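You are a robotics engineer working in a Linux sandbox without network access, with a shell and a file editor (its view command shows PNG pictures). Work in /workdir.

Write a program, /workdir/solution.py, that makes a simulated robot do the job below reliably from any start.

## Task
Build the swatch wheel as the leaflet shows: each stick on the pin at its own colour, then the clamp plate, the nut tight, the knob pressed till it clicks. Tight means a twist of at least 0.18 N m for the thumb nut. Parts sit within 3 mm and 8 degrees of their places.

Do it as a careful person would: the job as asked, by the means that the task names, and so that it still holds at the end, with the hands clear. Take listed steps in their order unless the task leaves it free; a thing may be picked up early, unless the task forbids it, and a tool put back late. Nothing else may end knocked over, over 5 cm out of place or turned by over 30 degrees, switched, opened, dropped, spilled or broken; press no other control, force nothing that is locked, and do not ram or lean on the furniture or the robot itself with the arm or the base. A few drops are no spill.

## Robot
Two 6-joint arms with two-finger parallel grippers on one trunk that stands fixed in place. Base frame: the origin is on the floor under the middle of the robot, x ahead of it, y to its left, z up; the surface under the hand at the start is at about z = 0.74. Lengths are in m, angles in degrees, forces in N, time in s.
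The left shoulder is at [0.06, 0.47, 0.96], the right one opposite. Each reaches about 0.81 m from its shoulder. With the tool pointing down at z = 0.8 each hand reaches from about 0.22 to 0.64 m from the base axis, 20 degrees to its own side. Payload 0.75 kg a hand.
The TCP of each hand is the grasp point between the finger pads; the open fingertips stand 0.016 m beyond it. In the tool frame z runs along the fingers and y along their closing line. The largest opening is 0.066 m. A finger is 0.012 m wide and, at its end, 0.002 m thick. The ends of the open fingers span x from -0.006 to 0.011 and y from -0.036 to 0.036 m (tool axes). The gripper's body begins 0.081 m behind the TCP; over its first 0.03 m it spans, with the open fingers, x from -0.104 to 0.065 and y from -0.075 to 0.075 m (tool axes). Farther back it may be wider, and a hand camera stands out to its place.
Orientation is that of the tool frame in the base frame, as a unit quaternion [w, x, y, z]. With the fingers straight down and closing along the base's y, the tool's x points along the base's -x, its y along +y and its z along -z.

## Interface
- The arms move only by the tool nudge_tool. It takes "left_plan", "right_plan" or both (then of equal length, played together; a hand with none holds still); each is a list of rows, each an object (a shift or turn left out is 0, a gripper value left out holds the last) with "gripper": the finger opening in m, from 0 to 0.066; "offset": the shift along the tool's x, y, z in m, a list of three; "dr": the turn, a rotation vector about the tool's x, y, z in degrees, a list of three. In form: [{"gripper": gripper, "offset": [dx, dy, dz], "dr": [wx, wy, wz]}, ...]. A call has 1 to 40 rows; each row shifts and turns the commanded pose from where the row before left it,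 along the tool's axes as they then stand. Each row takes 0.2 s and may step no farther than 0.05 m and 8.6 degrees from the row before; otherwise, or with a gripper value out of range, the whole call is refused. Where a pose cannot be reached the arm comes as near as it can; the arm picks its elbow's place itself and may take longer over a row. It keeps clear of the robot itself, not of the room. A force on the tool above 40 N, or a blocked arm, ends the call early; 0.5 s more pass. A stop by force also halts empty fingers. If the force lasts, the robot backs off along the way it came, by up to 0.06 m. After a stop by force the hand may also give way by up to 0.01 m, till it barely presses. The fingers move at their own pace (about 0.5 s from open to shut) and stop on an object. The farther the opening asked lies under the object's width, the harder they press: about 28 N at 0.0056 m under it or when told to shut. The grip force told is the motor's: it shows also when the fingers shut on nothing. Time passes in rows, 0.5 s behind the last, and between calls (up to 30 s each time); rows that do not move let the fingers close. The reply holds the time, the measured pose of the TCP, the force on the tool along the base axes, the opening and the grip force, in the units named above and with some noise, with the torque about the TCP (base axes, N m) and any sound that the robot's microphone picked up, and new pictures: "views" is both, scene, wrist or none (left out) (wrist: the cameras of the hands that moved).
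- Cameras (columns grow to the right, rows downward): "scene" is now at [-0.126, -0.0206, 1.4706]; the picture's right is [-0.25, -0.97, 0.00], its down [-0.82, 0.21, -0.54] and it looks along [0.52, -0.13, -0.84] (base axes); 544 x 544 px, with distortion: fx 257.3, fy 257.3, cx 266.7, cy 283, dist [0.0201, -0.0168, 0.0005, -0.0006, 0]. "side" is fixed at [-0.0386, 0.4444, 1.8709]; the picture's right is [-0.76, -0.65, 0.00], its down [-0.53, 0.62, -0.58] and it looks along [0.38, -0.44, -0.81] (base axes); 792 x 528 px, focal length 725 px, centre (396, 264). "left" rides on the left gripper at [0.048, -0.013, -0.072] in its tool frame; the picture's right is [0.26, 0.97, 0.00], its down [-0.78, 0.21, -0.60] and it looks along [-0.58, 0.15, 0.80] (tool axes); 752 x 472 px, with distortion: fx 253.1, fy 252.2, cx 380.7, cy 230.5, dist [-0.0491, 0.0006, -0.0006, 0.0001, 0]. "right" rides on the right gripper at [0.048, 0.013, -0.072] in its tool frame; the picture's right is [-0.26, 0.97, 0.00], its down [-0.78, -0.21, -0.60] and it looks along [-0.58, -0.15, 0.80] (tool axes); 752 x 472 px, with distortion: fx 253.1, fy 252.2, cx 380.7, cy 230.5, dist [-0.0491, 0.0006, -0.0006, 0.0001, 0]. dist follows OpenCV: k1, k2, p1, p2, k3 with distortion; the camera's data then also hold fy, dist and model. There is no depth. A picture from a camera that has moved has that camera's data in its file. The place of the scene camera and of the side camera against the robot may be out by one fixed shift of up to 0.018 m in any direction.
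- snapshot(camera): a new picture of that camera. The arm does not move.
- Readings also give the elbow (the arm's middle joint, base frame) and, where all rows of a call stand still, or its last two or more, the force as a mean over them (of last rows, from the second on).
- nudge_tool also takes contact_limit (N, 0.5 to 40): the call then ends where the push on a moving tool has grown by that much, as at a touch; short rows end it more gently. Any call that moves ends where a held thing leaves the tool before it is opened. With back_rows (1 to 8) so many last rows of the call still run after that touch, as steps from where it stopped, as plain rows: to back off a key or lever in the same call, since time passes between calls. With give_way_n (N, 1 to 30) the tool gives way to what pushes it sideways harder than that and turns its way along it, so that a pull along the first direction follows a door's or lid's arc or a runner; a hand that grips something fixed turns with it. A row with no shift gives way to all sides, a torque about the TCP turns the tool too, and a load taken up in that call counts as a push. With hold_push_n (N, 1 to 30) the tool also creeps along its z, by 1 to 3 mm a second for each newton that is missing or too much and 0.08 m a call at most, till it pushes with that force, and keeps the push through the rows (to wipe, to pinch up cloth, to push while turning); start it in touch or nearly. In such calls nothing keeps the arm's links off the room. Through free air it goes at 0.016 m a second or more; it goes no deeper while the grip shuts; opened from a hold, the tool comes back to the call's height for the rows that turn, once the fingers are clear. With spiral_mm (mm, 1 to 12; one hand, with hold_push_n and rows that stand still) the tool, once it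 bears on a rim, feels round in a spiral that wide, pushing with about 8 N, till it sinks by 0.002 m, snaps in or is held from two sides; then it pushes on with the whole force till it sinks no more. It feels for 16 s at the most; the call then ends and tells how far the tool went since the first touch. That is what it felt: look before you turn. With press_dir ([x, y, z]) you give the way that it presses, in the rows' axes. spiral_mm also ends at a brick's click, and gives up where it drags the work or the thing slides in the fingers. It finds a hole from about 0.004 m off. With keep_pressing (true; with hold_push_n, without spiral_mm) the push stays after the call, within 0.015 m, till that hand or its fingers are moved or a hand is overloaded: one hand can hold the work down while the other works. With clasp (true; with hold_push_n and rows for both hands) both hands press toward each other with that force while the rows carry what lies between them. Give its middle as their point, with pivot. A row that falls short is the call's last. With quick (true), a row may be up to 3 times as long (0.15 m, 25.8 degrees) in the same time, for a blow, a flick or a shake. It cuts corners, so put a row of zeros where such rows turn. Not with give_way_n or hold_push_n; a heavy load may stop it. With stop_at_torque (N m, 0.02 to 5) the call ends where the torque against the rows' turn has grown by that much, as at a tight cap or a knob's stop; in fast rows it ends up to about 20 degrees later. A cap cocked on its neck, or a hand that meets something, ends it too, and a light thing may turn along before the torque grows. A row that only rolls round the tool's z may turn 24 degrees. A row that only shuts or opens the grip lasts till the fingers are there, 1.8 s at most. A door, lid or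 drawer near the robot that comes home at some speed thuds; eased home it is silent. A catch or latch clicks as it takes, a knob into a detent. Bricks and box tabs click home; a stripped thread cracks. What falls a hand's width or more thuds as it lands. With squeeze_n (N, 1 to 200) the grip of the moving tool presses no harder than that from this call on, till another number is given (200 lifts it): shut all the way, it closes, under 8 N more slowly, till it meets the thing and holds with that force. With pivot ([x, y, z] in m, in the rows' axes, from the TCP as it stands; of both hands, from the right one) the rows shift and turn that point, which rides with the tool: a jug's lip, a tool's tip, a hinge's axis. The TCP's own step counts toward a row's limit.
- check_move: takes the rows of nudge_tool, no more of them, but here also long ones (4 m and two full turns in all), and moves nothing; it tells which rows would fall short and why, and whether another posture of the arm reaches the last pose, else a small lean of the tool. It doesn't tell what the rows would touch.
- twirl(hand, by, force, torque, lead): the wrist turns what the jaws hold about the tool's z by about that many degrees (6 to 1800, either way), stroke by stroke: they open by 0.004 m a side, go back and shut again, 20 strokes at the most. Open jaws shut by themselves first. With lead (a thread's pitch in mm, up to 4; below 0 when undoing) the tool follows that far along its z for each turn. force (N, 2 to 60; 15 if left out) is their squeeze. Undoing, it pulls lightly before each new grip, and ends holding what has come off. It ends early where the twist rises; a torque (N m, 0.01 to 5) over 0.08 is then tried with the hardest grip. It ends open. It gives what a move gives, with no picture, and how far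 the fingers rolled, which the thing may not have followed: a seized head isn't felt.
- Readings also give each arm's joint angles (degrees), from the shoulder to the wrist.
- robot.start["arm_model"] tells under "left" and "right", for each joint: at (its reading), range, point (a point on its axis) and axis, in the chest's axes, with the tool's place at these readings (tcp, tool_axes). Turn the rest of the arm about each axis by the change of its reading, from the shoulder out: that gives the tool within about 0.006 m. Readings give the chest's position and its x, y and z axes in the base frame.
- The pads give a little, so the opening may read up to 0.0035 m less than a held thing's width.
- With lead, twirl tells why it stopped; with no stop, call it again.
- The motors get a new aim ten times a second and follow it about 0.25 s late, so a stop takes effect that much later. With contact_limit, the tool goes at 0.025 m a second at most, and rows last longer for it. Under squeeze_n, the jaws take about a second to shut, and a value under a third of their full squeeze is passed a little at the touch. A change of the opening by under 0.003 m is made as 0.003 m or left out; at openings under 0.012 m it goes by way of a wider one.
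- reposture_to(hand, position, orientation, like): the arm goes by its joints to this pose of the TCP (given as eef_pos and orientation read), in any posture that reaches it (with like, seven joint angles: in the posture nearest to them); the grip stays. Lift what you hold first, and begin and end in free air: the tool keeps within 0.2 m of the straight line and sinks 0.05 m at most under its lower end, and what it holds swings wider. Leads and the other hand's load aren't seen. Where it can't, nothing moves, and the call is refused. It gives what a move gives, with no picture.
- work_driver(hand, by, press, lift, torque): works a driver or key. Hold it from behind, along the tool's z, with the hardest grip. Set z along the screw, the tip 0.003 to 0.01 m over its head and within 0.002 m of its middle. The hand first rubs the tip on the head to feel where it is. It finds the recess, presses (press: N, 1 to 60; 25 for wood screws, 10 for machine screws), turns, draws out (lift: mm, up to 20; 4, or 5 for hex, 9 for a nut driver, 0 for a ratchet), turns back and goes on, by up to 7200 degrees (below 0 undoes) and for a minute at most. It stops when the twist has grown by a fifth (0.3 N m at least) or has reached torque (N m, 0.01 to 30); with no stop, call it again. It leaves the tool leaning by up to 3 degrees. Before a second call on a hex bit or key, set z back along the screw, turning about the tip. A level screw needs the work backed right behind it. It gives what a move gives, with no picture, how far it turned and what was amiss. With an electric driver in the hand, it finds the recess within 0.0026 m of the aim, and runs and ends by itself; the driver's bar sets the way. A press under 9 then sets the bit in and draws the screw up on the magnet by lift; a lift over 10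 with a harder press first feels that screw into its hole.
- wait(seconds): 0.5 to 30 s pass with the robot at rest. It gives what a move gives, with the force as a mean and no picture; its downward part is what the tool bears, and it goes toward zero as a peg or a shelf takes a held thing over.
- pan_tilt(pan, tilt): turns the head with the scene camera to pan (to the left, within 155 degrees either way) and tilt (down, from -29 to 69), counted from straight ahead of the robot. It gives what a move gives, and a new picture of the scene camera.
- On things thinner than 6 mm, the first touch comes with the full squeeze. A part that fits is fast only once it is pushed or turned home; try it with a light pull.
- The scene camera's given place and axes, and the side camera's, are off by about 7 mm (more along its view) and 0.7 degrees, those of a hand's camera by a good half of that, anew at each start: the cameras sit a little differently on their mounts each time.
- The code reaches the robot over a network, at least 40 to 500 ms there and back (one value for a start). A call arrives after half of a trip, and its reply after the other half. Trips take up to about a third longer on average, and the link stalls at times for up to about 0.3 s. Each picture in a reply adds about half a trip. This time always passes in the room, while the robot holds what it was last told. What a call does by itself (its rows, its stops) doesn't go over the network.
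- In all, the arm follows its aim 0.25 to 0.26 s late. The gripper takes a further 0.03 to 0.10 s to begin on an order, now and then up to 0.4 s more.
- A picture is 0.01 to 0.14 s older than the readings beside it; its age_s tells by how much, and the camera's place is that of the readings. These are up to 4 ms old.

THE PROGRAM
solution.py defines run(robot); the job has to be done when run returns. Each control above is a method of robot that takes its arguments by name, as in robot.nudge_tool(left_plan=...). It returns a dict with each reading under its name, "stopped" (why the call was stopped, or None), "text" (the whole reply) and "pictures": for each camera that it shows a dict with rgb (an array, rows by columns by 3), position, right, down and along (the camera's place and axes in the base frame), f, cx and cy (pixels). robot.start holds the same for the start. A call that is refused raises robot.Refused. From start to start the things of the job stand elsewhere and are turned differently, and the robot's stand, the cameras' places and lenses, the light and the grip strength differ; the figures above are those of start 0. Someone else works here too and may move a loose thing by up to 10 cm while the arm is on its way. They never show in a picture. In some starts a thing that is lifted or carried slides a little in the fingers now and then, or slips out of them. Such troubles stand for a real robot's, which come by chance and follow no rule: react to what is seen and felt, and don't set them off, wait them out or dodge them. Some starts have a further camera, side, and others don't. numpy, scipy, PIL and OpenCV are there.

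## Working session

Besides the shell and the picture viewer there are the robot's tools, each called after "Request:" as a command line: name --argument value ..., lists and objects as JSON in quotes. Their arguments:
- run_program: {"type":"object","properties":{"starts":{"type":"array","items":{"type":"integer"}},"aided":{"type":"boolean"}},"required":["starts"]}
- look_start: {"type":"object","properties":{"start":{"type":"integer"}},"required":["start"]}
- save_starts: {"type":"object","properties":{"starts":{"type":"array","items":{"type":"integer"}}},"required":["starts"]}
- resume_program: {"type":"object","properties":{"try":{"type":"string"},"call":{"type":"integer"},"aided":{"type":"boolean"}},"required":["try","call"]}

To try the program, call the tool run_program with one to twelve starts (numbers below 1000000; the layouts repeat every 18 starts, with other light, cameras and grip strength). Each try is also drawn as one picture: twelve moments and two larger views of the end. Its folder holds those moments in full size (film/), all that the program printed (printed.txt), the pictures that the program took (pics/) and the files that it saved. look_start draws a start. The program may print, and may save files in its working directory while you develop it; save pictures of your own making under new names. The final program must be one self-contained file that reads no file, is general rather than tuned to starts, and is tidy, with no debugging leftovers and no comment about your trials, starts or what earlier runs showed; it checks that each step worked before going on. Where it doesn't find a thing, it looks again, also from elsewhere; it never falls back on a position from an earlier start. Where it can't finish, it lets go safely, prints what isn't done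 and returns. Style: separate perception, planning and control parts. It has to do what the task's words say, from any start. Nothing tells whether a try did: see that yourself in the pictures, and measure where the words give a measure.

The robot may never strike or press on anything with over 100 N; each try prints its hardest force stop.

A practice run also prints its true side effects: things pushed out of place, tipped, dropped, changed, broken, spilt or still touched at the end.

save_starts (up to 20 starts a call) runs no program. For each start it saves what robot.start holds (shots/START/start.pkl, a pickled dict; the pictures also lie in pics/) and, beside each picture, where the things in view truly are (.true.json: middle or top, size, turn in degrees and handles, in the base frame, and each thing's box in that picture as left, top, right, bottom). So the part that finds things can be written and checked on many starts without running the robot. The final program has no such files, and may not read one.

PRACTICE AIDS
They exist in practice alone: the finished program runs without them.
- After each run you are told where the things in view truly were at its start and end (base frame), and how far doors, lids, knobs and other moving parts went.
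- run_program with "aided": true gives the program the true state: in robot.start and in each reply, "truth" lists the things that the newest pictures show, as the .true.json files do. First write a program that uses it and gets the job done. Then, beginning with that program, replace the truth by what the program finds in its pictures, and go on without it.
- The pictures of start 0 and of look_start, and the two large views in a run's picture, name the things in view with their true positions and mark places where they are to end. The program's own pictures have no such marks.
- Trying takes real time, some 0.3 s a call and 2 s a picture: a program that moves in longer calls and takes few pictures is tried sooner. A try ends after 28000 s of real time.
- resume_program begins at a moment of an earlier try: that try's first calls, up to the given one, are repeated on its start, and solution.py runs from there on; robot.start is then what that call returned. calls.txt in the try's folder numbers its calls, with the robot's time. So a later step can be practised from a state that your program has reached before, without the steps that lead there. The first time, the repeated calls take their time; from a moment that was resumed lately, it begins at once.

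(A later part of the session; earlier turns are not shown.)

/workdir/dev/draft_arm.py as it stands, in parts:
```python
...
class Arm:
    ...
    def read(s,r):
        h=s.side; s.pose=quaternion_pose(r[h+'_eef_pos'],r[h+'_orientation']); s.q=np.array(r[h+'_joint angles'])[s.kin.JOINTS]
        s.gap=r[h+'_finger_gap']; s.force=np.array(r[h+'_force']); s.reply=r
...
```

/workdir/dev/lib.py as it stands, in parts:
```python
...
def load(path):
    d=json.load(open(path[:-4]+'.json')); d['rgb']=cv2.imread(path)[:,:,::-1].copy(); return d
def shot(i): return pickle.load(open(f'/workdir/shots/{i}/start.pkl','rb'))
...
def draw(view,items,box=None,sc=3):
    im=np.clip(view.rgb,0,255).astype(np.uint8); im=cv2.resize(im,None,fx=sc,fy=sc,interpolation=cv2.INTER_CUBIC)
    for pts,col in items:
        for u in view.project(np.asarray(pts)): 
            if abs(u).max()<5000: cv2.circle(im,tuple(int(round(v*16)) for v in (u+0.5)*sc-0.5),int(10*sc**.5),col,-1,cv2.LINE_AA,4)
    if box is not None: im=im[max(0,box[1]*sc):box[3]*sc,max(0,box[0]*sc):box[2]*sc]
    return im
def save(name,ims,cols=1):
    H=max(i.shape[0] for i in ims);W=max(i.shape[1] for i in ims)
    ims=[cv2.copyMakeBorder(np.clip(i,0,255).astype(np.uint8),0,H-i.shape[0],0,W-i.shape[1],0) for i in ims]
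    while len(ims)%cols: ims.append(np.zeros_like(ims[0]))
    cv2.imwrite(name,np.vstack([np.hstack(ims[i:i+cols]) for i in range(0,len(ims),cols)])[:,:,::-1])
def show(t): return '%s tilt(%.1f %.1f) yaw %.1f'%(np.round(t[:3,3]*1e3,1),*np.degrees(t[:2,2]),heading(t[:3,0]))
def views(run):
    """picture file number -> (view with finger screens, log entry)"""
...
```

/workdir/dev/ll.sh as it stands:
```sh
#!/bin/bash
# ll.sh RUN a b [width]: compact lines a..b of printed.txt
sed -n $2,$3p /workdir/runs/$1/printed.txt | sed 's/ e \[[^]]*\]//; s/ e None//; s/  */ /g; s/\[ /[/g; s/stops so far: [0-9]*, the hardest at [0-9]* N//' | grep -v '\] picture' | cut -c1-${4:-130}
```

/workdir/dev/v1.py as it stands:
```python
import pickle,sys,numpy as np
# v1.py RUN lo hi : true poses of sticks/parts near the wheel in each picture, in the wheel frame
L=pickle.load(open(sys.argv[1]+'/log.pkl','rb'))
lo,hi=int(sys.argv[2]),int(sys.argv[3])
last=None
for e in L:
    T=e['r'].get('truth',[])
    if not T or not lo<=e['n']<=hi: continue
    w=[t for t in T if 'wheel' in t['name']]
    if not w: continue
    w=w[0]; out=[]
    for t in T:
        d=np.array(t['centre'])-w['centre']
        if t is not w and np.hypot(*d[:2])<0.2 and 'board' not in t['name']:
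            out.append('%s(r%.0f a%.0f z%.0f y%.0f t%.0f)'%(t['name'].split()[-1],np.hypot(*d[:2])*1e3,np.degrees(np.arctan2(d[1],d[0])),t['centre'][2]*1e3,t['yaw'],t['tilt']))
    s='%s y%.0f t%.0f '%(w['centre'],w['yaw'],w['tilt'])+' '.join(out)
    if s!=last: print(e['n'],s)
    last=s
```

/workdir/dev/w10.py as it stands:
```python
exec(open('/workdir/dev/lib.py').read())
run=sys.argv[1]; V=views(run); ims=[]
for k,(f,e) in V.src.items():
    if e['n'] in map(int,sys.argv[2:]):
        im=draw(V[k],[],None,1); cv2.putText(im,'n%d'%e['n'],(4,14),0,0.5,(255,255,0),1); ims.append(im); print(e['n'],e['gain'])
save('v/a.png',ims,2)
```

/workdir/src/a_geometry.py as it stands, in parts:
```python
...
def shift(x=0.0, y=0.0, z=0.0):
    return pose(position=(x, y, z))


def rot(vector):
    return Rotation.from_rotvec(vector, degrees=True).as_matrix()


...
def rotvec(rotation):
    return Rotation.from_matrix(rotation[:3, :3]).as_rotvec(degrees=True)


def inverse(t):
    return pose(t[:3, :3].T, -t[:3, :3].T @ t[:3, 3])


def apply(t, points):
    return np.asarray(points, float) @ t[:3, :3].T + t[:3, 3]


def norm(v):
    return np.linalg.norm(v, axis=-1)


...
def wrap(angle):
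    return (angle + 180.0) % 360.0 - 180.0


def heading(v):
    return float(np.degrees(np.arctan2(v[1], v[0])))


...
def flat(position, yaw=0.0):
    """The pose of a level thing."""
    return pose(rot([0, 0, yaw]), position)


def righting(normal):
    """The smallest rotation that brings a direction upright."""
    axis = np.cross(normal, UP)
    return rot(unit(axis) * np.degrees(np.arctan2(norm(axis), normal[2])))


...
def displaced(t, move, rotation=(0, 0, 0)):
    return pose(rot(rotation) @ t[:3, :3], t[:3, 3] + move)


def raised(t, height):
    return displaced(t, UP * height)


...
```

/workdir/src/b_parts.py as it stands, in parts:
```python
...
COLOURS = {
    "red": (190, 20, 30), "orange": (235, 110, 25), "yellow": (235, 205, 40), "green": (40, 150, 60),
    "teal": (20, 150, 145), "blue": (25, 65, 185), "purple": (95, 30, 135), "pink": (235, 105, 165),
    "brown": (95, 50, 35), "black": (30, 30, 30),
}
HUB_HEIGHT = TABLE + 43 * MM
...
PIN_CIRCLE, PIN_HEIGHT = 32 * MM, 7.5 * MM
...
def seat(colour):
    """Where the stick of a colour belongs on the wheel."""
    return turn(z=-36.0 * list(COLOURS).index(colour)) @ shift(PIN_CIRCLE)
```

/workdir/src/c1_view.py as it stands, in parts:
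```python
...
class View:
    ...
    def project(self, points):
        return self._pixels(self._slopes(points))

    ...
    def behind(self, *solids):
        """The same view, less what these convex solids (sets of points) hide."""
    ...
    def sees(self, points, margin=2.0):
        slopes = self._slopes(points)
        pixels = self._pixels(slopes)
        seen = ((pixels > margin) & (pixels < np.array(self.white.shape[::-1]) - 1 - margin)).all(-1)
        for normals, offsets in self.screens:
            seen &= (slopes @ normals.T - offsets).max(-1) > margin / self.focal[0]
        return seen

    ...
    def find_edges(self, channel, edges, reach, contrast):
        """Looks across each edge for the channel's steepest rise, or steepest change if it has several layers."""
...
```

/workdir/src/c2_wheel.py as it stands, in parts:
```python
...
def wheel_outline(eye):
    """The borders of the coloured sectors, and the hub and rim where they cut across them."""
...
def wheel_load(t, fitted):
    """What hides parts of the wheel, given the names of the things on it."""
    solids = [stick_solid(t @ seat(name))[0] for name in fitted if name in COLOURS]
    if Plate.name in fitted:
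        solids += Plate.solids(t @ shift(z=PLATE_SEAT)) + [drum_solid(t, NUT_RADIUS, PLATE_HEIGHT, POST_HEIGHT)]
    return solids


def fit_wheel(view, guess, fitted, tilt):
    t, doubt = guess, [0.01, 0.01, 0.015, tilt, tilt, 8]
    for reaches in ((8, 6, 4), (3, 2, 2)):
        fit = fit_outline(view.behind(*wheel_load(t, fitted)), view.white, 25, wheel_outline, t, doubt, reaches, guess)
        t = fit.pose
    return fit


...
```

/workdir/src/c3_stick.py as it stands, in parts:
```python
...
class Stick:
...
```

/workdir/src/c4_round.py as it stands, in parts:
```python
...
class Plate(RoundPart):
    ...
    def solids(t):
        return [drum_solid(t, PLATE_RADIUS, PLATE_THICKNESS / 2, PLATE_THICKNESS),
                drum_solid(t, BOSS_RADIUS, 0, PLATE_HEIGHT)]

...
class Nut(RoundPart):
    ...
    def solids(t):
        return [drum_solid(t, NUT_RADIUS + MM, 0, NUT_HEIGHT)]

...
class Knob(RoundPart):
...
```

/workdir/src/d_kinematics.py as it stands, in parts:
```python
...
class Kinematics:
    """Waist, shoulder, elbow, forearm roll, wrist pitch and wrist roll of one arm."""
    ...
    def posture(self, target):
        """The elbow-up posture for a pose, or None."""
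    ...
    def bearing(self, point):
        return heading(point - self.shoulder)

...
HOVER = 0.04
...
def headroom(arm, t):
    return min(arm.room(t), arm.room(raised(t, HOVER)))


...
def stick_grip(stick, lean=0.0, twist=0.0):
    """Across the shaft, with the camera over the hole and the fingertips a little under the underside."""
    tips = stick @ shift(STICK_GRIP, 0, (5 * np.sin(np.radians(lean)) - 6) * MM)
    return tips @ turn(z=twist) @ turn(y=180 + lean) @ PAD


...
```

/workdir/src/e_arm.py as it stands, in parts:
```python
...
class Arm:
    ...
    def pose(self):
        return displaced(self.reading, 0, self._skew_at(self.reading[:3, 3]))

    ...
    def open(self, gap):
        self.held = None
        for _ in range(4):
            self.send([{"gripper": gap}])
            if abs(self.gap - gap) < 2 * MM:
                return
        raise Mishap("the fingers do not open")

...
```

```bash
cd /workdir && python3 dev/v1.py runs/020_start5 226 250 | cut -c1-330; python3 dev/w10.py runs/020_start5 228 230 236 244
```

```text
226 [0.311, 0.038, 0.784] y128 t0 stick(r68 a-142 z786 y-142 t0) stick(r69 a-178 z786 y-177 t0) stick(r70 a146 z786 y146 t0) stick(r69 a110 z786 y111 t0) stick(r38 a79 z873 y69 t5)
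227 [0.311, 0.038, 0.784] y128 t0 stick(r68 a-142 z786 y-142 t0) stick(r69 a-178 z786 y-177 t0) stick(r70 a146 z786 y146 t0) stick(r69 a110 z786 y111 t0) stick(r38 a81 z870 y70 t6)
228 [0.311, 0.038, 0.784] y128 t0 stick(r68 a-142 z786 y-142 t0) stick(r69 a-178 z786 y-177 t0) stick(r70 a146 z786 y146 t0) stick(r69 a110 z786 y111 t0) stick(r38 a81 z871 y70 t6)
229 [0.311, 0.038, 0.784] y128 t0 stick(r68 a-142 z786 y-142 t0) stick(r69 a-178 z786 y-177 t0) stick(r70 a146 z786 y146 t0) stick(r69 a110 z786 y111 t0) stick(r68 a74 z799 y70 t6)
231 [0.311, 0.038, 0.784] y128 t0 stick(r68 a-142 z786 y-142 t0) stick(r69 a-178 z786 y-177 t0) stick(r70 a146 z786 y146 t0) stick(r69 a110 z786 y111 t0) stick(r68 a71 z800 y70 t7)
232 [0.311, 0.038, 0.784] y128 t0 stick(r68 a-142 z786 y-142 t0) stick(r69 a-178 z786 y-177 t0) stick(r70 a146 z786 y146 t0) stick(r69 a110 z786 y111 t0) stick(r68 a71 z801 y70 t8)
233 [0.311, 0.038, 0.784] y128 t0 stick(r68 a-142 z786 y-142 t0) stick(r69 a-178 z786 y-177 t0) stick(r70 a146 z786 y146 t0) stick(r69 a110 z786 y111 t0) stick(r69 a71 z801 y70 t7)
234 [0.311, 0.038, 0.784] y128 t0 stick(r68 a-142 z786 y-142 t0) stick(r69 a-178 z786 y-177 t0) stick(r70 a146 z786 y146 t0) stick(r69 a110 z786 y111 t0) stick(r69 a71 z797 y70 t7)
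235 [0.311, 0.038, 0.784] y128 t0 stick(r68 a-142 z786 y-142 t0) stick(r69 a-178 z786 y-177 t0) stick(r70 a146 z786 y146 t0) stick(r69 a110 z786 y111 t0) stick(r69 a71 z792 y70 t7)
237 [0.311, 0.038, 0.784] y128 t0 stick(r68 a-142 z786 y-142 t0) stick(r69 a-178 z786 y-177 t0) stick(r70 a146 z786 y146 t0) stick(r69 a110 z786 y111 t0) stick(r70 a72 z792 y70 t7)
238 [0.311, 0.038, 0.784] y128 t0 stick(r68 a-142 z786 y-142 t0) stick(r69 a-178 z786 y-177 t0) stick(r70 a146 z786 y146 t0) stick(r69 a110 z786 y111 t0) stick(r70 a72 z792 y70 t8)
240 [0.311, 0.038, 0.784] y128 t0 stick(r68 a-142 z786 y-142 t0) stick(r69 a-178 z786 y-177 t0) stick(r70 a146 z786 y146 t0) stick(r69 a110 z786 y111 t0) stick(r70 a72 z791 y70 t8)
241 [0.311, 0.038, 0.784] y128 t0 stick(r68 a-142 z786 y-142 t0) stick(r69 a-178 z786 y-177 t0) stick(r70 a146 z786 y146 t0) stick(r69 a110 z786 y111 t0) stick(r109 a74 z772 y73 t25)
242 [0.311, 0.038, 0.784] y128 t0 stick(r68 a-142 z786 y-142 t0) stick(r69 a-178 z786 y-177 t0) stick(r70 a146 z786 y146 t0) stick(r69 a110 z786 y111 t0) stick(r125 a74 z743 y77 t0)
228 [1.0447 1.0602 1.1052]
230 [1.0447 1.0602 1.1052]
236 [1.0447 1.0602 1.1052]
244 [1.0447 1.0602 1.1052]
```

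View /workdir/v/a.png

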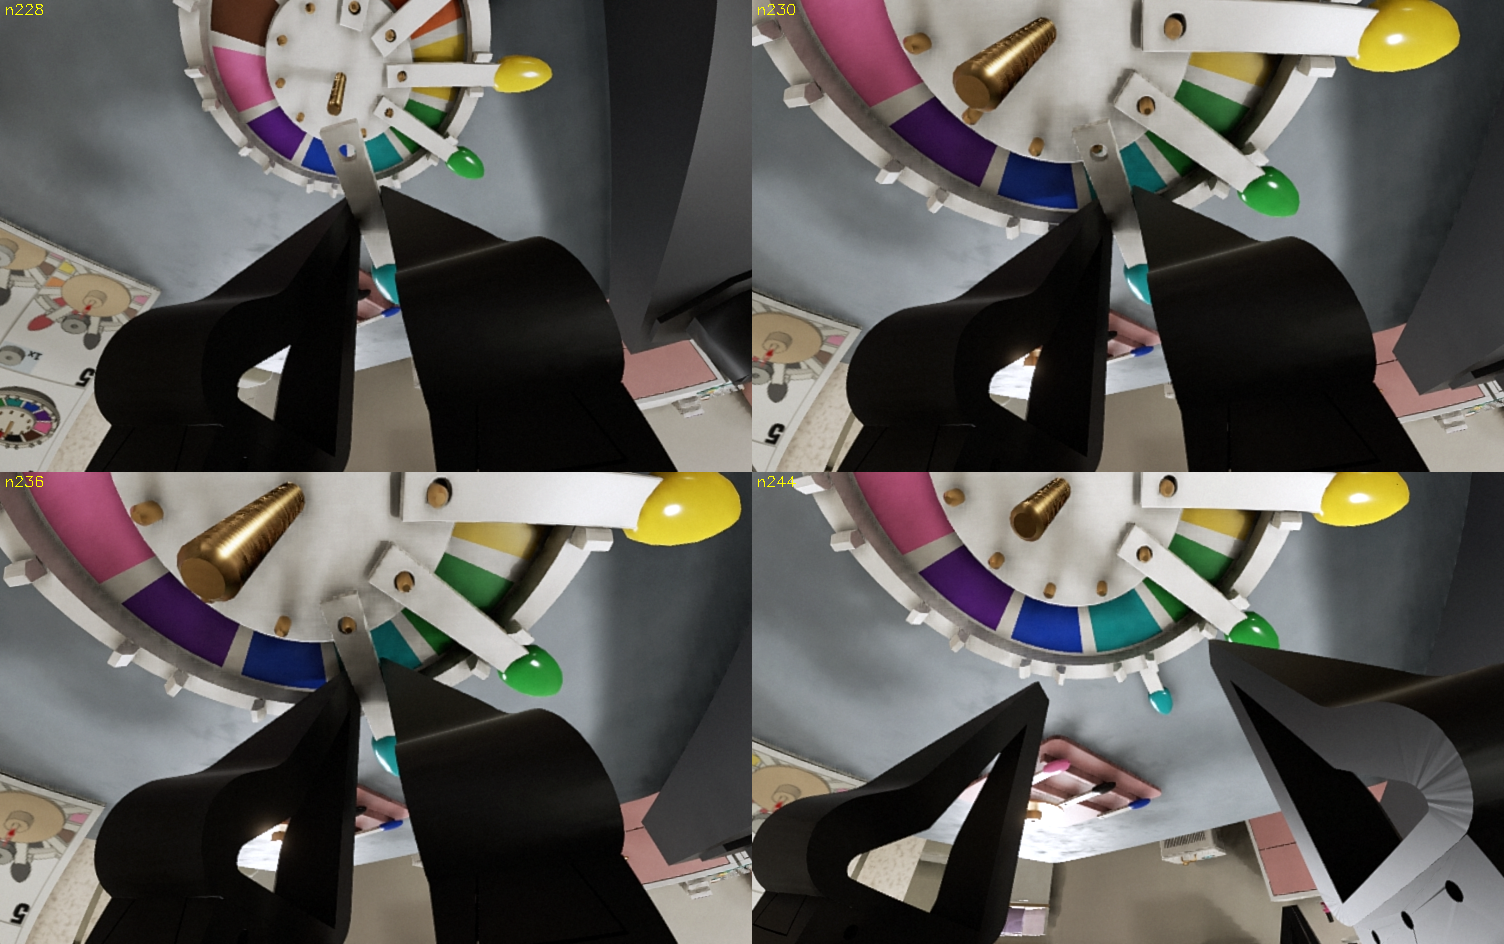

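```bash
cd /workdir && dev/ll.sh 020_start6 192 292 | cut -c1-125; python3 dev/v1.py runs/020_start6 120 200 | cut -c1-250 | awk 'NR%3==0'
```

```text
 held_pose yellow -> [28.7 -0. 9.8] tilt(3.5 -0.0) yaw 179.6
 [131 198] r 4 [506.1 -247.1 875.4] q [26 34 76 1 70 -156] F [-0.4, -0.5, -6.0] g 10.1 24 tw -0.00
 [132 200] r repost [290.8 30.9 874.1] q [66 49 49 -1 85 -39] F [-7.7, -15.1, -1.1] g 10.1 24 tw 0.02
 held_pose yellow -> [28.8 -0. 9.8] tilt(3.6 -0.1) yaw 179.6
 find_wheel True -> [308.6 -39.4 781.8] tilt(0.1 0.0) yaw -175.2 s0.80 n104
 held_pose yellow -> [28.9 -0. 9.6] tilt(3.5 -0.1) yaw 179.6
 find_wheel True -> [309.4 -40.5 781.9] tilt(0.1 0.0) yaw -175.1 s0.83 n109
# thread_pin right
 [135 203] r 9 [284.9 15.5 799.8] q [65 49 63 -1 71 -47] F [1.0, 1.8, 3.2] g 10.1 24 tw 0.01
 held_pose yellow -> [29.2 0.1 9.2] tilt(3.4 -0.1) yaw 179.6
 find_wheel True -> [311.5 -36.8 782.3] tilt(0.0 0.0) yaw -175.9 s0.65 n79
 offset right -> [-3.1 -4.8 2.5]
 [137 207] r 7 [288. 20.4 801. ] q [65 50 60 -1 72 -46] F [1.0, 2.8, 3.0] g 10.1 24 tw 0.03
 [138 208] r 3 [288.4 20.8 794.8] q [65 51 61 -1 71 -46] F [2.5, 4.2, 2.9] g 10.1 25 tw 0.05
 [139 209] r 2 [288.4 20.5 792.4] q [65 51 61 -1 71 -46] F [2.6, 3.7, 5.2] g 10.1 24 tw 0.03
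 [140 210] r 2 [288.5 20.5 792. ] q [65 51 61 -1 70 -46] F [0.7, -0.9, 6.6] g 10.1 24 tw 0.05
 held_pose yellow -> [29.2 -0.2 8.9] tilt(2.7 -0.3) yaw 179.5
 find_wheel True -> None
# locate_wheel right
 [142 214] r 5 [288.2 21.4 870.2] q [65 45 56 -1 81 -46] F [-0.7, -1.0, -5.2] g 10.1 24 tw 0.03
 [143 215] r repost [313.4 -33.2 915.2] q [59 33 70 2 78 -1] F [7.5, 12.5, 0.0] g 10.1 24 tw 0.00
 find_wheel False -> [302.6 -39.8 782.5] tilt(0.0 0.1) yaw -175.0 s0.85 n195
Trying again: the wheel has moved
# recover
# fit_stick yellow
 [145 217] r repost [278.6 16.3 873.9] q [66 43 60 0 79 -46] F [-5.1, -14.8, -1.8] g 10.1 24 tw -0.05
 held_pose yellow -> [28.8 -0.1 9.6] tilt(3.4 -0.5) yaw 179.4
 find_wheel True -> [308.9 -39. 779.6] tilt(0.0 0.0) yaw -175.0 s0.88 n116
# thread_pin right
 [147 219] r 9 [284.8 17.2 798.6] q [66 49 62 -1 71 -47] F [-1.3, -2.4, 3.9] g 10.1 24 tw 0.04
 held_pose yellow -> [29.1 -0. 9.2] tilt(2.8 -0.6) yaw 179.7
 find_wheel True -> [312.2 -37.1 780.2] tilt(0.0 0.0) yaw -175.2 s0.57 n73
 offset right -> [-3.6 -2.6 3.6]
 [149 224] r 7 [287.5 19.7 797.8] q [65 50 62 -1 70 -47] F [1.4, 2.8, 2.3] g 10.1 24 tw 0.04
 [150 226] r 7 [288.8 19.1 798.9] q [65 50 61 -1 71 -47] F [-0.1, 0.9, 4.1] g 10.1 24 tw 0.04
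 [151 227] r 3 [288.1 20. 792.4] q [65 50 62 -1 70 -47] F [1.8, 4.1, 3.9] g 10.1 24 tw 0.04
 [152 228] r 2 [288.2 20.3 792.4] q [65 50 62 -1 70 -47] F [0.1, 0.0, 6.1] g 10.1 24 tw -0.02
 [153 229] r 2 [288.6 20.8 791.9] q [65 50 62 -1 69 -47] F [0.4, -0.3, 10.4] g 10.1 24 tw 0.04
 held_pose yellow -> [29.2 -0. 9. ] tilt(2.3 -0.6) yaw 179.7
 find_wheel True -> None
# locate_wheel right
 [155 232] r 5 [287.9 20.7 872.2] q [65 45 57 -1 80 -47] F [-0.5, -1.4, -5.5] g 10.1 24 tw 0.01
 [156 234] r repost [314.6 -33.3 913. ] q [59 33 69 2 78 -2] F [7.9, 12.9, 0.3] g 10.1 24 tw 0.04
 find_wheel False -> [302.6 -40. 782.5] tilt(0.0 0.1) yaw -174.8 s0.87 n199
Trying again: the wheel has moved
# recover
# fit_stick yellow
 [158 236] r repost [278.6 15.9 874.5] q [66 43 60 0 79 -47] F [-6.8, -14.1, -1.0] g 10.1 24 tw -0.06
 held_pose yellow -> [28.8 -0. 9.6] tilt(2.9 -0.8) yaw 179.6
 find_wheel True -> [308.6 -39.1 780.1] tilt(0.0 0.0) yaw -174.9 s0.88 n115
# thread_pin right
 [160 238] r 9 [285.1 18. 798.6] q [66 49 63 -1 70 -47] F [1.6, 2.4, 2.6] g 10.1 24 tw 0.07
 held_pose yellow -> [28.3 -0. 9.6] tilt(2.1 -0.9) yaw 179.9
 find_wheel True -> [312.1 -37.2 780.7] tilt(0.0 0.1) yaw -175.2 s0.60 n78
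 offset right -> [-3.5 -0.8 2.3]
 [162 243] r 7 [288.6 18.3 799.9] q [65 49 63 0 69 -47] F [2.2, 1.6, 3.7] g 10.1 24 tw 0.05
 [163 244] r 3 [288.8 18.8 798. ] q [65 49 63 0 69 -47] F [1.4, -0.2, 7.6] g 10.1 24 tw 0.00
 [164 245] r 3 [288.6 20.1 792.3] q [65 50 63 -1 68 -47] F [0.3, -2.1, 8.8] g 10.1 24 tw 0.03
 [165 246] r 2 [288.7 20.2 791.8] q [65 50 63 -1 68 -47] F [0.6, -1.8, 8.4] g 10.1 24 tw 0.07
 held_pose yellow -> [28.6 0.1 5.5] tilt(-2.9 -1.0) yaw 179.8
 find_wheel True -> None
# locate_wheel right
 [167 249] r 5 [287.3 19.3 872.4] q [65 44 59 0 79 -48] F [-0.6, 0.5, -5.5] g 10.1 24 tw -0.00
 [168 251] r repost [313.8 -33.4 913.7] q [59 33 69 2 78 -1] F [7.5, 12.8, -0.3] g 10.1 24 tw 0.03
 find_wheel False -> [302.8 -40. 782.5] tilt(0.0 0.1) yaw -174.5 s0.88 n203
Trying again: the wheel has moved
# recover
# fit_stick yellow
 [170 253] r repost [279. 15.7 875.8] q [65 39 66 3 73 -50] F [-4.0, -7.3, 0.8] g 10.1 24 tw 0.01
 held_pose yellow -> [29.1 0.1 6.2] tilt(-1.2 -1.1) yaw 179.6
 find_wheel True -> [308.9 -38.2 781.2] tilt(0.0 0.0) yaw -174.7 s0.91 n104
# thread_pin right
 [172 255] r 9 [284.7 18.1 798.9] q [64 47 67 3 65 -50] F [1.6, 3.0, 4.2] g 10.1 24 tw 0.07
 held_pose yellow -> [29.5 0.1 5.6] tilt(-1.7 -1.3) yaw 179.8
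 find_wheel True -> [311.5 -36.8 782. ] tilt(0.0 0.0) yaw -174.8 s0.63 n81
 offset right -> [-2.8 -1.5 3.1]
 [174 259] r 7 [287.8 19.8 799.4] q [64 47 66 3 65 -50] F [1.5, 2.8, 3.5] g 10.1 24 tw 0.06
 [175 260] r 3 [287.5 19.5 793.1] q [64 48 67 3 64 -50] F [2.3, 2.8, 4.0] g 10.1 24 tw 0.00
 [176 261] r 2 [287.7 19.3 792.2] q [64 48 67 3 64 -50] F [0.8, -2.0, 7.5] g 10.1 24 tw -0.03
 [177 262] r 2 [287.8 19.4 792.1] q [64 48 67 3 64 -50] F [2.6, 2.5, 12.6] g 10.1 24 tw -0.01
 held_pose yellow -> [29.5 0.1 5.5] tilt(-1.8 -1.6) yaw 179.8
 find_wheel True -> [312.2 -36.7 782.4] tilt(0.0 0.0) yaw -175.0 s0.59 n73
 offset right -> [-0.4 -0.3 -4.3]
 [179 265] r 1 [288.1 19.5 792.1] q [64 48 67 3 64 -50] F [0.8, -1.3, 12.8] g 10.5 6 tw 0.00
 [180 266] r 2 [288.1 19.5 792.1] q [64 48 67 3 64 -50] F [-1.0, -2.2, 14.3] g 10.5 6 tw 0.02
133 [0.304, -0.025, 0.784] y92 t0 stick(r70 a-178 z786 y-177 t0) stick(r69 a147 z786 y146 t0) stick(r78 a105 z869 y102 t3)
137 [0.304, -0.025, 0.784] y92 t0 stick(r70 a-178 z786 y-177 t0) stick(r69 a147 z786 y146 t0) stick(r69 a111 z795 y110 t3)
140 [0.304, -0.025, 0.784] y92 t0 stick(r70 a-178 z786 y-177 t0) stick(r69 a147 z786 y146 t0) stick(r69 a110 z786 y110 t2)
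145 [0.304, -0.025, 0.784] y92 t0 stick(r70 a-177 z786 y-177 t0) stick(r70 a147 z786 y147 t0) stick(r69 a120 z868 y110 t2)
150 [0.304, -0.025, 0.784] y92 t0 stick(r70 a-177 z786 y-177 t0) stick(r70 a147 z786 y147 t0) stick(r67 a111 z793 y110 t2)
154 [0.304, -0.025, 0.784] y92 t0 stick(r70 a-177 z786 y-177 t0) stick(r70 a147 z786 y147 t0) stick(r69 a110 z786 y110 t2)
158 [0.303, -0.025, 0.784] y93 t0 stick(r69 a-177 z786 y-177 t0) stick(r69 a147 z786 y147 t0) stick(r68 a119 z869 y110 t2)
163 [0.303, -0.025, 0.784] y93 t0 stick(r69 a-177 z786 y-177 t0) stick(r69 a147 z786 y147 t0) stick(r67 a110 z792 y110 t3)
167 [0.303, -0.026, 0.784] y93 t0 stick(r69 a-177 z786 y-176 t0) stick(r69 a147 z786 y147 t0) stick(r68 a111 z868 y110 t3)
170 [0.303, -0.026, 0.784] y93 t0 stick(r69 a-177 z786 y-176 t0) stick(r69 a147 z786 y147 t0) stick(r68 a119 z871 y111 t2)
175 [0.303, -0.026, 0.784] y93 t0 stick(r69 a-177 z786 y-176 t0) stick(r69 a147 z786 y147 t0) stick(r69 a111 z788 y111 t1)
181 [0.303, -0.026, 0.785] y93 t0 stick(r69 a-177 z786 y-176 t0) stick(r69 a147 z786 y147 t0) stick(r69 a110 z787 y111 t1)
```

```bash
cd /workdir && cat > dev/x2.py <<'E'
exec(open('/workdir/dev/lib.py').read())
run=sys.argv[1]; V=views(run); ims=[]
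P={p.name:p for p in [Stick(c) for c in COLOURS]+[Plate(),Nut(),Knob()]}
for k,(f,e) in V.src.items():
    if e['n'] in map(int,sys.argv[2:]):
        v=V[k]; w=e['wheel']
        if e['held']: v=v.behind(*P[e['held']].solids(e['pose']@e['hold']))
        for tilt in (3,0.15):
            fit=fit_wheel(v,w,e['fitted'],tilt); print(e['n'],tilt,show(fit.pose),'%.2f'%fit.support,fit.count)
        t=fit.pose; vv=v.behind(*wheel_load(t,e['fitted']))
        o=wheel_outline(apply(inverse(t),v.eye)); o=o[:,vv.sees(apply(t,o[0]),3)]
        placed=apply(t,o[0]),o[1]@t[:3,:3].T,o[2]@t[:3,:3].T
        px,ac,found=vv.find_edges(vv.white,placed,2,25); miss=((vv.project(placed[0])-px)*ac).sum(1); good=found&(abs(miss)<0.9)
        ims.append(draw(v,[(placed[0][good],(0,255,0)),(placed[0][found&~good],(255,255,0)),(placed[0][~found],(255,0,0))],(0,0,752,300),2))
save('v/a.png',ims)
E
python3 dev/x2.py runs/020_start6 141 136
```

```text
136 3 [311.6 -36.7 783.6] tilt(1.7 1.7) yaw -176.1 0.75 92
136 0.15 [312.2 -37.  780. ] tilt(0.0 0.0) yaw -175.7 0.56 71
141 3 [312.1 -36.5 783.9] tilt(1.7 1.8) yaw -176.0 0.71 85
141 0.15 [312.9 -37.  780.3] tilt(0.0 0.0) yaw -175.5 0.51 64
```

View /workdir/v/a.png

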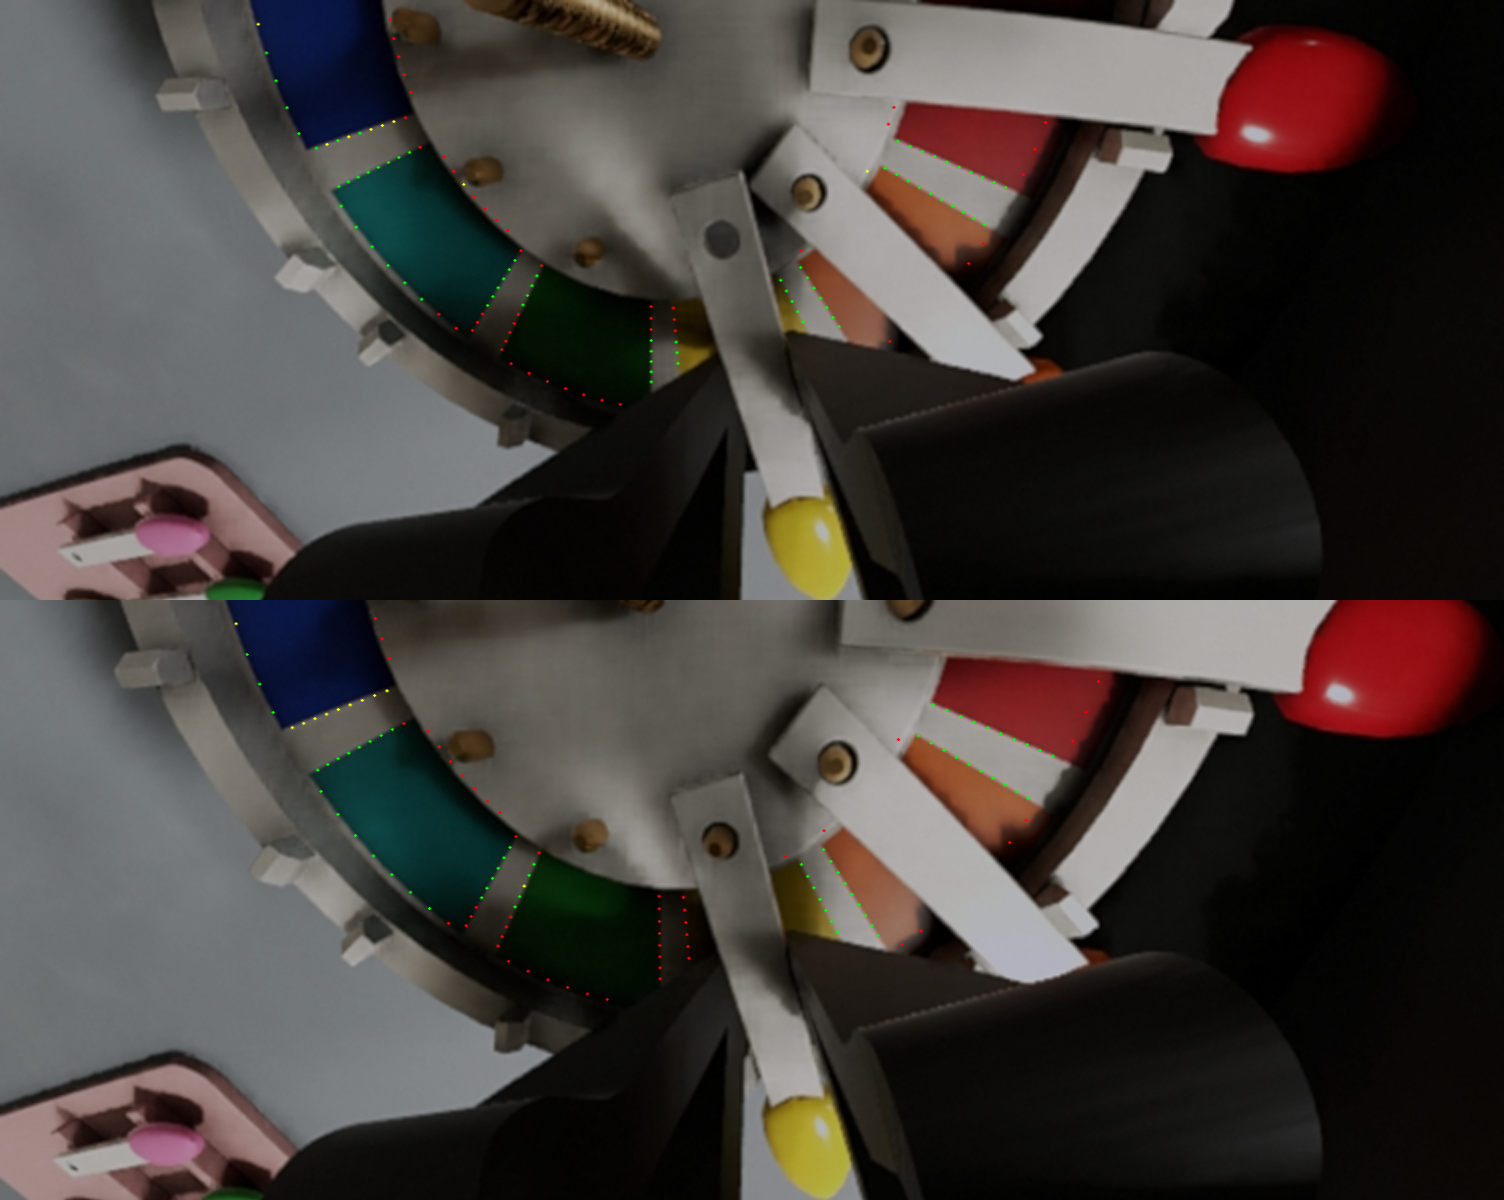

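```bash
cd /workdir && cat > dev/x3.py <<'E'
exec(open('/workdir/dev/lib.py').read())
P={p.name:p for p in [Stick(c) for c in COLOURS]+[Plate(),Nut(),Knob()]}
out={}
for run in sys.argv[1:]:
    V=views('runs/'+run); L=pickle.load(open('runs/'+run+'/log.pkl','rb')); K={s:Kinematics(L[0]['S'],s) for s in('left','right')}; rows=[]
    for k,(f,e) in V.src.items():
        nxt=L[min(e['n']-L[0]['n']+1,len(L)-1)]; w=nxt['wheel']
        if norm((e['pose']-w)[:2,3])>0.12 or not any('wheel base' in t['name'] for t in e['r']['truth']): continue
        v=V[k]
        if e['held']: v=v.behind(*P[e['held']].solids(e['pose']@e['hold']))
        fit=fit_wheel(v,w,e['fitted'],3); del V[k]
        if fit.support<0.6 or fit.count<40: continue
        b=K[e['side']].bearing(e['reading'][:3,3]); sk=e['skew']+rot([0,0,-b])@rotvec(righting(fit.pose[:3,2]))
        T=[t for t in e['r']['truth'] if 'wheel base' in t['name']][0]
        lev=displaced(e['reading'],0,rot([0,0,b])@sk)@inverse(e['pose'])@fit.pose
        rows.append(dict(n=e['n'],side=e['side'],q=e['q'],skew=sk,used=e['skew'],doubt=fit.doubt,count=fit.count,support=fit.support,err=lev[:3,3]-np.r_[T['centre'][:2],HUB_HEIGHT],yaw=wrap(heading(lev[:3,0])-T['yaw']-90),reading=e['reading'],b=b,nf=len(e['fitted']),F=e['r'].get(e['side']+'_force')))
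    pickle.dump(rows,open('dev/sk_%s.pkl'%run,'wb'))
E
(python3 dev/x3.py 020_start6 020_start2 014_start7 & python3 dev/x3.py 020_start5 020_start8 014_start0; wait) ; cat > dev/x4.py <<'E'
import pickle,sys,numpy as np
R=pickle.load(open('/workdir/dev/sk_%s.pkl'%sys.argv[1],'rb'))
for r in R:
    if r['side']==sys.argv[2]: print(r['n'],np.round(r['q']).astype(int),'skew %.1f %.1f'%tuple(r['skew'][:2]),'used %.1f %.1f'%tuple(r['used'][:2]),'sd %.2f %.2f'%tuple(r['doubt'][3:5]),r['count'],'%.2f'%r['support'],np.round(r['err']*1e3,1),'%.1f'%r['yaw'])
E
python3 dev/x4.py 020_start6 right | head -70
```

```text
24 [ 31  61  39  37  61 -68] skew -1.7 -0.0 used 0.0 0.0 sd 0.10 0.10 244 0.84 [ 3.  -5.6  3.1] 3.1
57 [60 35 67  1 78 -1] skew -2.7 -3.1 used -1.7 -0.0 sd 0.30 0.34 256 0.91 [ 5.1 -9.8 -0.6] 2.6
69 [  67   26   89   -2   63 -116] skew -2.5 3.0 used -1.7 -0.1 sd 0.52 0.88 122 0.74 [  1.  -19.7   0.5] 2.2
71 [  67   34   93   -3   52 -115] skew -2.5 -3.0 used -1.7 -0.1 sd 0.35 0.44 112 0.75 [  7.9 -10.4  -0.9] 1.4
79 [  67   35   92   -4   50 -114] skew -2.3 -3.0 used -1.7 -0.1 sd 0.35 0.47 98 0.72 [  8.2 -11.   -1. ] 1.1
87 [  68   31   91   -3   55 -115] skew -2.7 1.6 used -1.7 -0.2 sd 0.59 0.87 98 0.64 [  5.4 -13.8   1.7] 2.5
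133 [ 66  49  49  -1  85 -39] skew -3.1 -2.6 used -1.7 -0.2 sd 0.66 0.54 113 0.89 [  8.8 -11.6  -0.1] 2.8
134 [ 66  49  49  -1  85 -39] skew -3.1 -2.7 used -1.7 -0.2 sd 0.65 0.54 113 0.89 [  9.5 -12.5  -0.1] 2.9
136 [ 65  49  63  -1  71 -47] skew -2.7 -2.5 used -1.8 -0.3 sd 0.33 0.20 92 0.75 [  8.1 -11.2  -0.1] 2.0
141 [ 65  51  61  -1  70 -46] skew -2.6 -2.6 used -1.8 -0.3 sd 0.32 0.20 85 0.71 [  8.3 -11.2  -0.1] 2.1
144 [59 33 70  2 78 -1] skew -2.7 -3.0 used -1.8 -0.3 sd 0.34 0.38 212 0.91 [  3.9 -10.1  -0.8] 3.1
146 [ 66  43  60   0  79 -46] skew -2.7 -2.4 used -1.8 -0.3 sd 0.56 0.48 118 0.91 [  7.3 -11.3  -0.6] 2.8
148 [ 66  49  62  -1  71 -47] skew -2.6 -2.6 used -1.9 -0.4 sd 0.32 0.19 94 0.75 [  8.1 -11.3  -0.2] 2.4
154 [ 65  50  62  -1  69 -47] skew -2.5 -2.6 used -1.8 -0.4 sd 0.35 0.23 82 0.68 [  8.4 -11.6  -0.4] 2.4
157 [59 33 69  2 78 -2] skew -2.7 -3.2 used -1.8 -0.4 sd 0.34 0.37 212 0.91 [  4.8 -10.3  -0.8] 2.3
159 [ 66  43  60   0  79 -47] skew -2.8 -2.3 used -1.8 -0.5 sd 0.57 0.50 116 0.91 [  8.1 -11.7  -0.6] 1.9
161 [ 66  49  63  -1  70 -47] skew -2.6 -2.5 used -1.9 -0.5 sd 0.36 0.20 93 0.74 [  9.1 -11.5  -0.2] 1.5
166 [ 65  50  63  -1  68 -47] skew -2.3 -2.5 used -1.9 -0.6 sd 0.34 0.26 81 0.68 [  9.2 -11.6  -0.6] 1.6
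169 [59 33 69  2 78 -1] skew -2.9 -3.0 used -1.9 -0.6 sd 0.37 0.37 209 0.90 [  4.8 -10.2  -0.7] 2.6
171 [ 65  39  66   3  73 -50] skew -2.9 -2.2 used -1.9 -0.6 sd 0.78 0.78 104 0.91 [  8.9 -10.4  -0.1] 2.4
173 [ 64  47  67   3  65 -50] skew -2.4 -2.3 used -1.9 -0.7 sd 0.43 0.25 90 0.70 [  8.8 -10.4  -0.5] 2.0
178 [ 64  48  67   3  64 -50] skew -2.5 -2.1 used -2.0 -0.7 sd 0.44 0.23 80 0.65 [  9.4 -10.4  -0.1] 1.9
185 [ 64  45  66   2  67 -50] skew -2.7 -2.1 used -2.0 -0.7 sd 0.41 0.33 117 0.86 [  8.8 -10.7  -0.5] 2.0
233 [57 49 49  3 86 23] skew -3.0 -3.0 used -2.0 -0.7 sd 0.37 0.52 142 0.91 [  6.1 -11.3   0.3] 2.8
234 [57 49 49  3 86 23] skew -3.1 -3.1 used -2.0 -0.7 sd 0.34 0.50 146 0.94 [  6.5 -11.3   0.4] 2.8
236 [57 54 52  3 77 14] skew -2.2 -2.8 used -2.0 -0.8 sd 0.23 0.30 100 0.85 [  6.1 -11.8   0.4] 2.5
240 [57 56 51  3 76 15] skew -2.1 -2.6 used -2.1 -0.8 sd 0.23 0.28 109 0.91 [  6.2 -12.3   0.4] 2.5
245 [57 53 50  3 81 15] skew -2.7 -2.7 used -2.1 -0.9 sd 0.28 0.47 125 0.89 [  5.7 -12.    0.5] 2.6
292 [53 37 71  5 73 89] skew -3.2 -2.8 used -2.1 -0.9 sd 0.42 0.29 153 0.93 [  2.5 -10.8   0.4] 2.0
293 [53 37 71  5 73 89] skew -3.2 -2.7 used -2.1 -1.0 sd 0.42 0.28 152 0.92 [  2.6 -10.8   0.9] 2.0
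295 [52 40 79  5 63 81] skew -2.4 -2.9 used -2.1 -1.1 sd 0.28 0.19 110 0.94 [ 2.7 -9.9  1. ] 1.5
299 [52 41 79  5 61 81] skew -2.5 -3.0 used -2.1 -1.1 sd 0.22 0.17 109 0.93 [ 2.8 -9.9  0.9] 1.5
306 [52 38 78  4 65 82] skew -2.7 -2.8 used -2.1 -1.2 sd 0.42 0.24 125 0.93 [  2.3 -10.1   0.5] 1.6
322 [59 36 76  3 70 67] skew -3.0 -3.1 used -2.1 -1.2 sd 0.25 0.21 223 0.92 [ 4.9 -9.7 -0.1] 1.7
331 [61 44 61  3 76 67] skew -3.2 -2.9 used -2.2 -1.3 sd 0.21 0.19 228 0.92 [  5.2 -10.7   0.1] 2.6
367 [ 59  32  80   3  68 167] skew -2.9 -2.3 used -2.3 -1.5 sd 1.13 0.43 131 0.89 [ 2.4 -9.7 -0.2] 2.3
368 [ 59  32  80   3  68 167] skew -2.9 -2.2 used -2.3 -1.5 sd 1.13 0.43 131 0.88 [ 2.4 -9.8 -0.2] 2.3
370 [ 58  35  90   4  54 157] skew -1.7 -3.3 used -2.4 -1.5 sd 0.46 0.31 76 0.64 [ 3.  -8.4  0.6] 1.8
374 [ 58  37  89   4  54 158] skew -2.3 -3.2 used -2.4 -1.5 sd 0.47 0.25 69 0.63 [ 3.3 -9.1  0.5] 1.7
380 [ 58  33  88   4  59 159] skew -2.2 -3.0 used -2.4 -1.6 sd 0.97 0.47 112 0.84 [ 2.3 -8.5  0.3] 2.0
494 [61 43 59  3 78 -2] skew -2.4 -2.3 used -2.4 -1.6 sd 0.52 0.65 88 0.67 [  2.6 -12.7  10.3] 2.8
495 [61 43 59  3 78 -2] skew -1.7 -0.4 used -2.4 -1.6 sd 0.43 0.37 92 0.70 [  0.1 -15.1  11.6] 2.7
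497 [61 41 66  2 74 -1] skew -2.7 -3.0 used -2.4 -1.6 sd 0.42 0.35 124 0.77 [  4.9 -10.5  -0.2] 2.5
508 [61 42 67  2 71 -1] skew -2.6 -3.3 used -2.4 -1.7 sd 0.36 0.31 107 0.74 [  5.2 -10.5  -0.7] 2.4
520 [61 43 66  2 71 -1] skew -2.6 -3.3 used -2.4 -1.7 sd 0.28 0.28 107 0.75 [  5.1 -10.6  -0.4] 2.2
526 [61 41 65  2 74 -1] skew -2.7 -3.2 used -2.4 -1.8 sd 0.28 0.27 161 0.83 [  4.9 -10.4  -0.4] 2.5
530 [  60   42   63    2   77 -151] skew -2.8 -2.5 used -2.5 -1.9 sd 0.36 0.34 141 0.74 [  4.2 -10.5  -0.1] 2.5
575 [ 60  42  62   3  78 -29] skew -2.6 -3.0 used -2.5 -2.0 sd 0.34 0.36 150 0.77 [ 5.3 -9.4 -0.2] 2.8
587 [61 42 62  2 79 -1] skew -2.9 -3.3 used -2.5 -2.0 sd 0.62 0.43 121 0.80 [ 5.3 -9.7  0.2] 2.9
589 [61 35 76  1 63 -1] skew -1.9 -3.4 used -2.5 -2.1 sd 0.33 0.27 126 0.83 [ 6.  -9.6 -1.6] 2.1
596 [60 36 77  4 62 -2] skew -2.1 -3.4 used -2.5 -2.1 sd 0.38 0.26 112 0.80 [ 5.5 -9.3 -1. ] 2.2
605 [60 36 78  5 59 -3] skew -2.2 -2.8 used -2.5 -2.2 sd 0.38 0.27 109 0.81 [ 6.2 -9.7 -0.8] 2.3
626 [60 35 76  5 59 -3] skew -1.7 -2.9 used -2.5 -2.2 sd 0.32 0.42 108 0.78 [ 6.3 -9.6 -2.1] 2.2
628 [60 43 56  2 83 -2] skew -2.7 -3.1 used -2.5 -2.3 sd 0.39 0.48 166 0.83 [ 5.  -9.6 -0.7] 3.1
630 [ 61  41  60   3  82 -90] skew -3.3 -2.4 used -2.5 -2.3 sd 0.54 0.57 155 0.75 [  5.5 -10.3   0.3] 3.0
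632 [60 41 60  2 82 87] skew -3.5 -3.2 used -2.5 -2.4 sd 0.38 0.37 170 0.84 [  4.7 -10.5  -0.4] 3.0
634 [60 40 60  2 82 88] skew -3.4 -3.0 used -2.5 -2.4 sd 0.37 0.37 172 0.85 [  4.6 -10.5  -0.4] 2.9
636 [60 43 56  3 84 -1] skew -2.8 -3.2 used -2.6 -2.4 sd 0.37 0.43 169 0.83 [ 5.3 -9.1 -0.1] 3.0
638 [ 61  41  59   2  83 -90] skew -3.3 -2.9 used -2.6 -2.5 sd 0.55 0.58 155 0.74 [ 5.7 -9.7  0.2] 2.9
640 [60 41 60  3 82 87] skew -3.4 -2.9 used -2.6 -2.5 sd 0.35 0.37 179 0.86 [  4.7 -10.5  -0.3] 2.9
642 [61 41 60  2 81 -1] skew -2.8 -3.1 used -2.6 -2.5 sd 0.33 0.36 175 0.84 [ 5.  -9.4 -0.1] 2.9
683 [58 34 83  3 65 -2] skew -2.8 -1.7 used -2.6 -2.5 sd 0.89 0.55 67 0.60 [  2.9 -10.1  -0.5] 1.3
686 [61 47 48  3 88 -1] skew -2.6 -2.9 used -2.6 -2.5 sd 0.45 0.70 154 0.85 [  5.6 -10.2  -0.5] 3.3
688 [ 61  41  59   2  83 -90] skew -3.0 -3.0 used -2.6 -2.6 sd 0.53 0.55 157 0.74 [ 5.4 -9.  -0.1] 3.0
690 [60 41 59  3 82 87] skew -3.3 -3.0 used -2.6 -2.6 sd 0.35 0.36 179 0.86 [  4.4 -10.3  -0.3] 3.0
692 [58 31 78  3 74 -2] skew -3.0 -3.2 used -2.7 -2.6 sd 0.39 0.35 123 0.81 [ 2.1 -8.7  0.9] 2.6Traceback (most recent call last):
  File "/workdir/dev/x3.py", line 5, in <module>
    V=views('runs/'+run); L=pickle.load(open('runs/'+run+'/log.pkl','rb')); K={s:Kinematics(L[0]['S'],s) for s in('left','right')}; rows=[]
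                                                                                            ~~~~^^^^^
KeyError: 'S'
Traceback (most recent call last):
  File "/workdir/dev/x3.py", line 5, in <module>
    V=views('runs/'+run); L=pickle.load(open('runs/'+run+'/log.pkl','rb')); K={s:Kinematics(L[0]['S'],s) for s in('left','right')}; rows=[]
                                                                                            ~~~~^^^^^
KeyError: 'S'
```

```bash
cd /workdir && cat > dev/x5.py <<'E'
exec(open('/workdir/dev/lib.py').read())
class A:
    def __init__(s,S,side): s.kin=Kinematics(S,side); s.sign=1 if side=='left' else -1
    def room(s,t): return s.kin.room(t)
S=shot(5); print(S['arm_model']['right']['range'])
a=A(S,'right')
for lean in (0,6,12,18):
    hold=inverse(stick_grip(np.eye(4),lean))
    for x,y in ((.31,0),(.31,.012),(.31,.025),(.31,.04),(.295,0),(.295,.025),(.28,0),(.28,0.025)):
        r=[];
        for yaw in range(0,360,10):
            t=flat([x,y,HUB_HEIGHT],yaw)@seat('red')@shift(z=PIN_HEIGHT)@inverse(hold); r.append((headroom(a,t),a.room(t),yaw,a.kin.posture(raised(t,HOVER))))
        m=min(r,key=lambda v:v[0]); print(lean,x,y,'%.1f %.1f'%m[:2],m[2],None if m[3] is None else np.round(m[3]))
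E
python3 dev/x5.py; for s in 2 5 6 8; do grep -E "held_pose (red|orange|yellow|green|teal|blue|purple|pink|brown|black)" runs/020_start$s/printed.txt | awk '!s[$2]++' | sed 's/.*held_pose //; s/->.*tilt(//; s/ [-0-9.]*).*//' | tr '\n' ' '; echo; done
```

```text
[[-175.0, 175.0], [-104.0, 70.0], [0.0, 0.0], [2.0, 178.0], [-175.0, 175.0], [-105.0, 126.0], [-175.0, 175.0]]
0 0.31 0 -11.3 -11.2 240 [  62.   32.   86.   -0.   62. -178.]
0 0.31 0.012 -90.0 -3.2 50 None
0 0.31 0.025 -90.0 -90.0 30 None
0 0.31 0.04 -90.0 -90.0 10 None
0 0.295 0 -4.7 -4.7 240 [  64.   31.   88.   -0.   61. -176.]
0 0.295 0.025 -90.0 -5.9 40 None
0 0.28 0 2.0 2.0 240 [  66.   30.   90.   -0.   60. -175.]
0 0.28 0.025 -90.0 -2.7 60 None
6 0.31 0 -90.0 -8.1 30 None
6 0.31 0.012 -90.0 -90.0 20 None
6 0.31 0.025 -90.0 -90.0 10 None
6 0.31 0.04 -90.0 -90.0 0 None
6 0.295 0 -90.0 -3.9 40 None
6 0.295 0.025 -90.0 -90.0 20 None
6 0.28 0 -12.3 -2.3 60 [ 64.  70.  15.   0. 102.   4.]
6 0.28 0.025 -90.0 -3.9 20 None
12 0.31 0 -90.0 -4.8 10 None
12 0.31 0.012 -90.0 -90.0 10 None
12 0.31 0.025 -90.0 -90.0 0 None
12 0.31 0.04 -90.0 -90.0 0 None
12 0.295 0 -90.0 -90.0 20 None
12 0.295 0.025 -90.0 -90.0 10 None
12 0.28 0 -90.0 -90.0 30 None
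12 0.28 0.025 -90.0 -90.0 10 None
18 0.31 0 -90.0 -90.0 10 None
18 0.31 0.012 -90.0 -90.0 0 None
18 0.31 0.025 -90.0 -90.0 0 None
18 0.31 0.04 -90.0 -90.0 0 None
18 0.295 0 -90.0 -90.0 10 None
18 0.295 0.025 -90.0 -90.0 0 None
18 0.28 0 -90.0 -90.0 20 None
18 0.28 0.025 -90.0 -8.2 0 None
red 0.9 orange 2.8 yellow 0.5 green 1.7 teal 0.6 blue 2.0 purple 0.5 pink 2.0 brown 0.6 black 1.3 
red 1.1 orange 0.6 yellow 1.2 green 0.5 teal 1.6 blue -0.1 purple 1.2 pink -0.5 brown 0.6 black 0.6 
red 4.3 orange 1.2 yellow 3.5 green 0.8 teal 3.1 blue 2.0 purple 2.3 pink 0.8 brown 2.1 black 1.8 
red 1.4 orange 2.6 yellow 1.2 green 1.8 teal 1.1 blue 2.7 purple 0.8 pink 2.3 brown 1.1 black 2.3 
```

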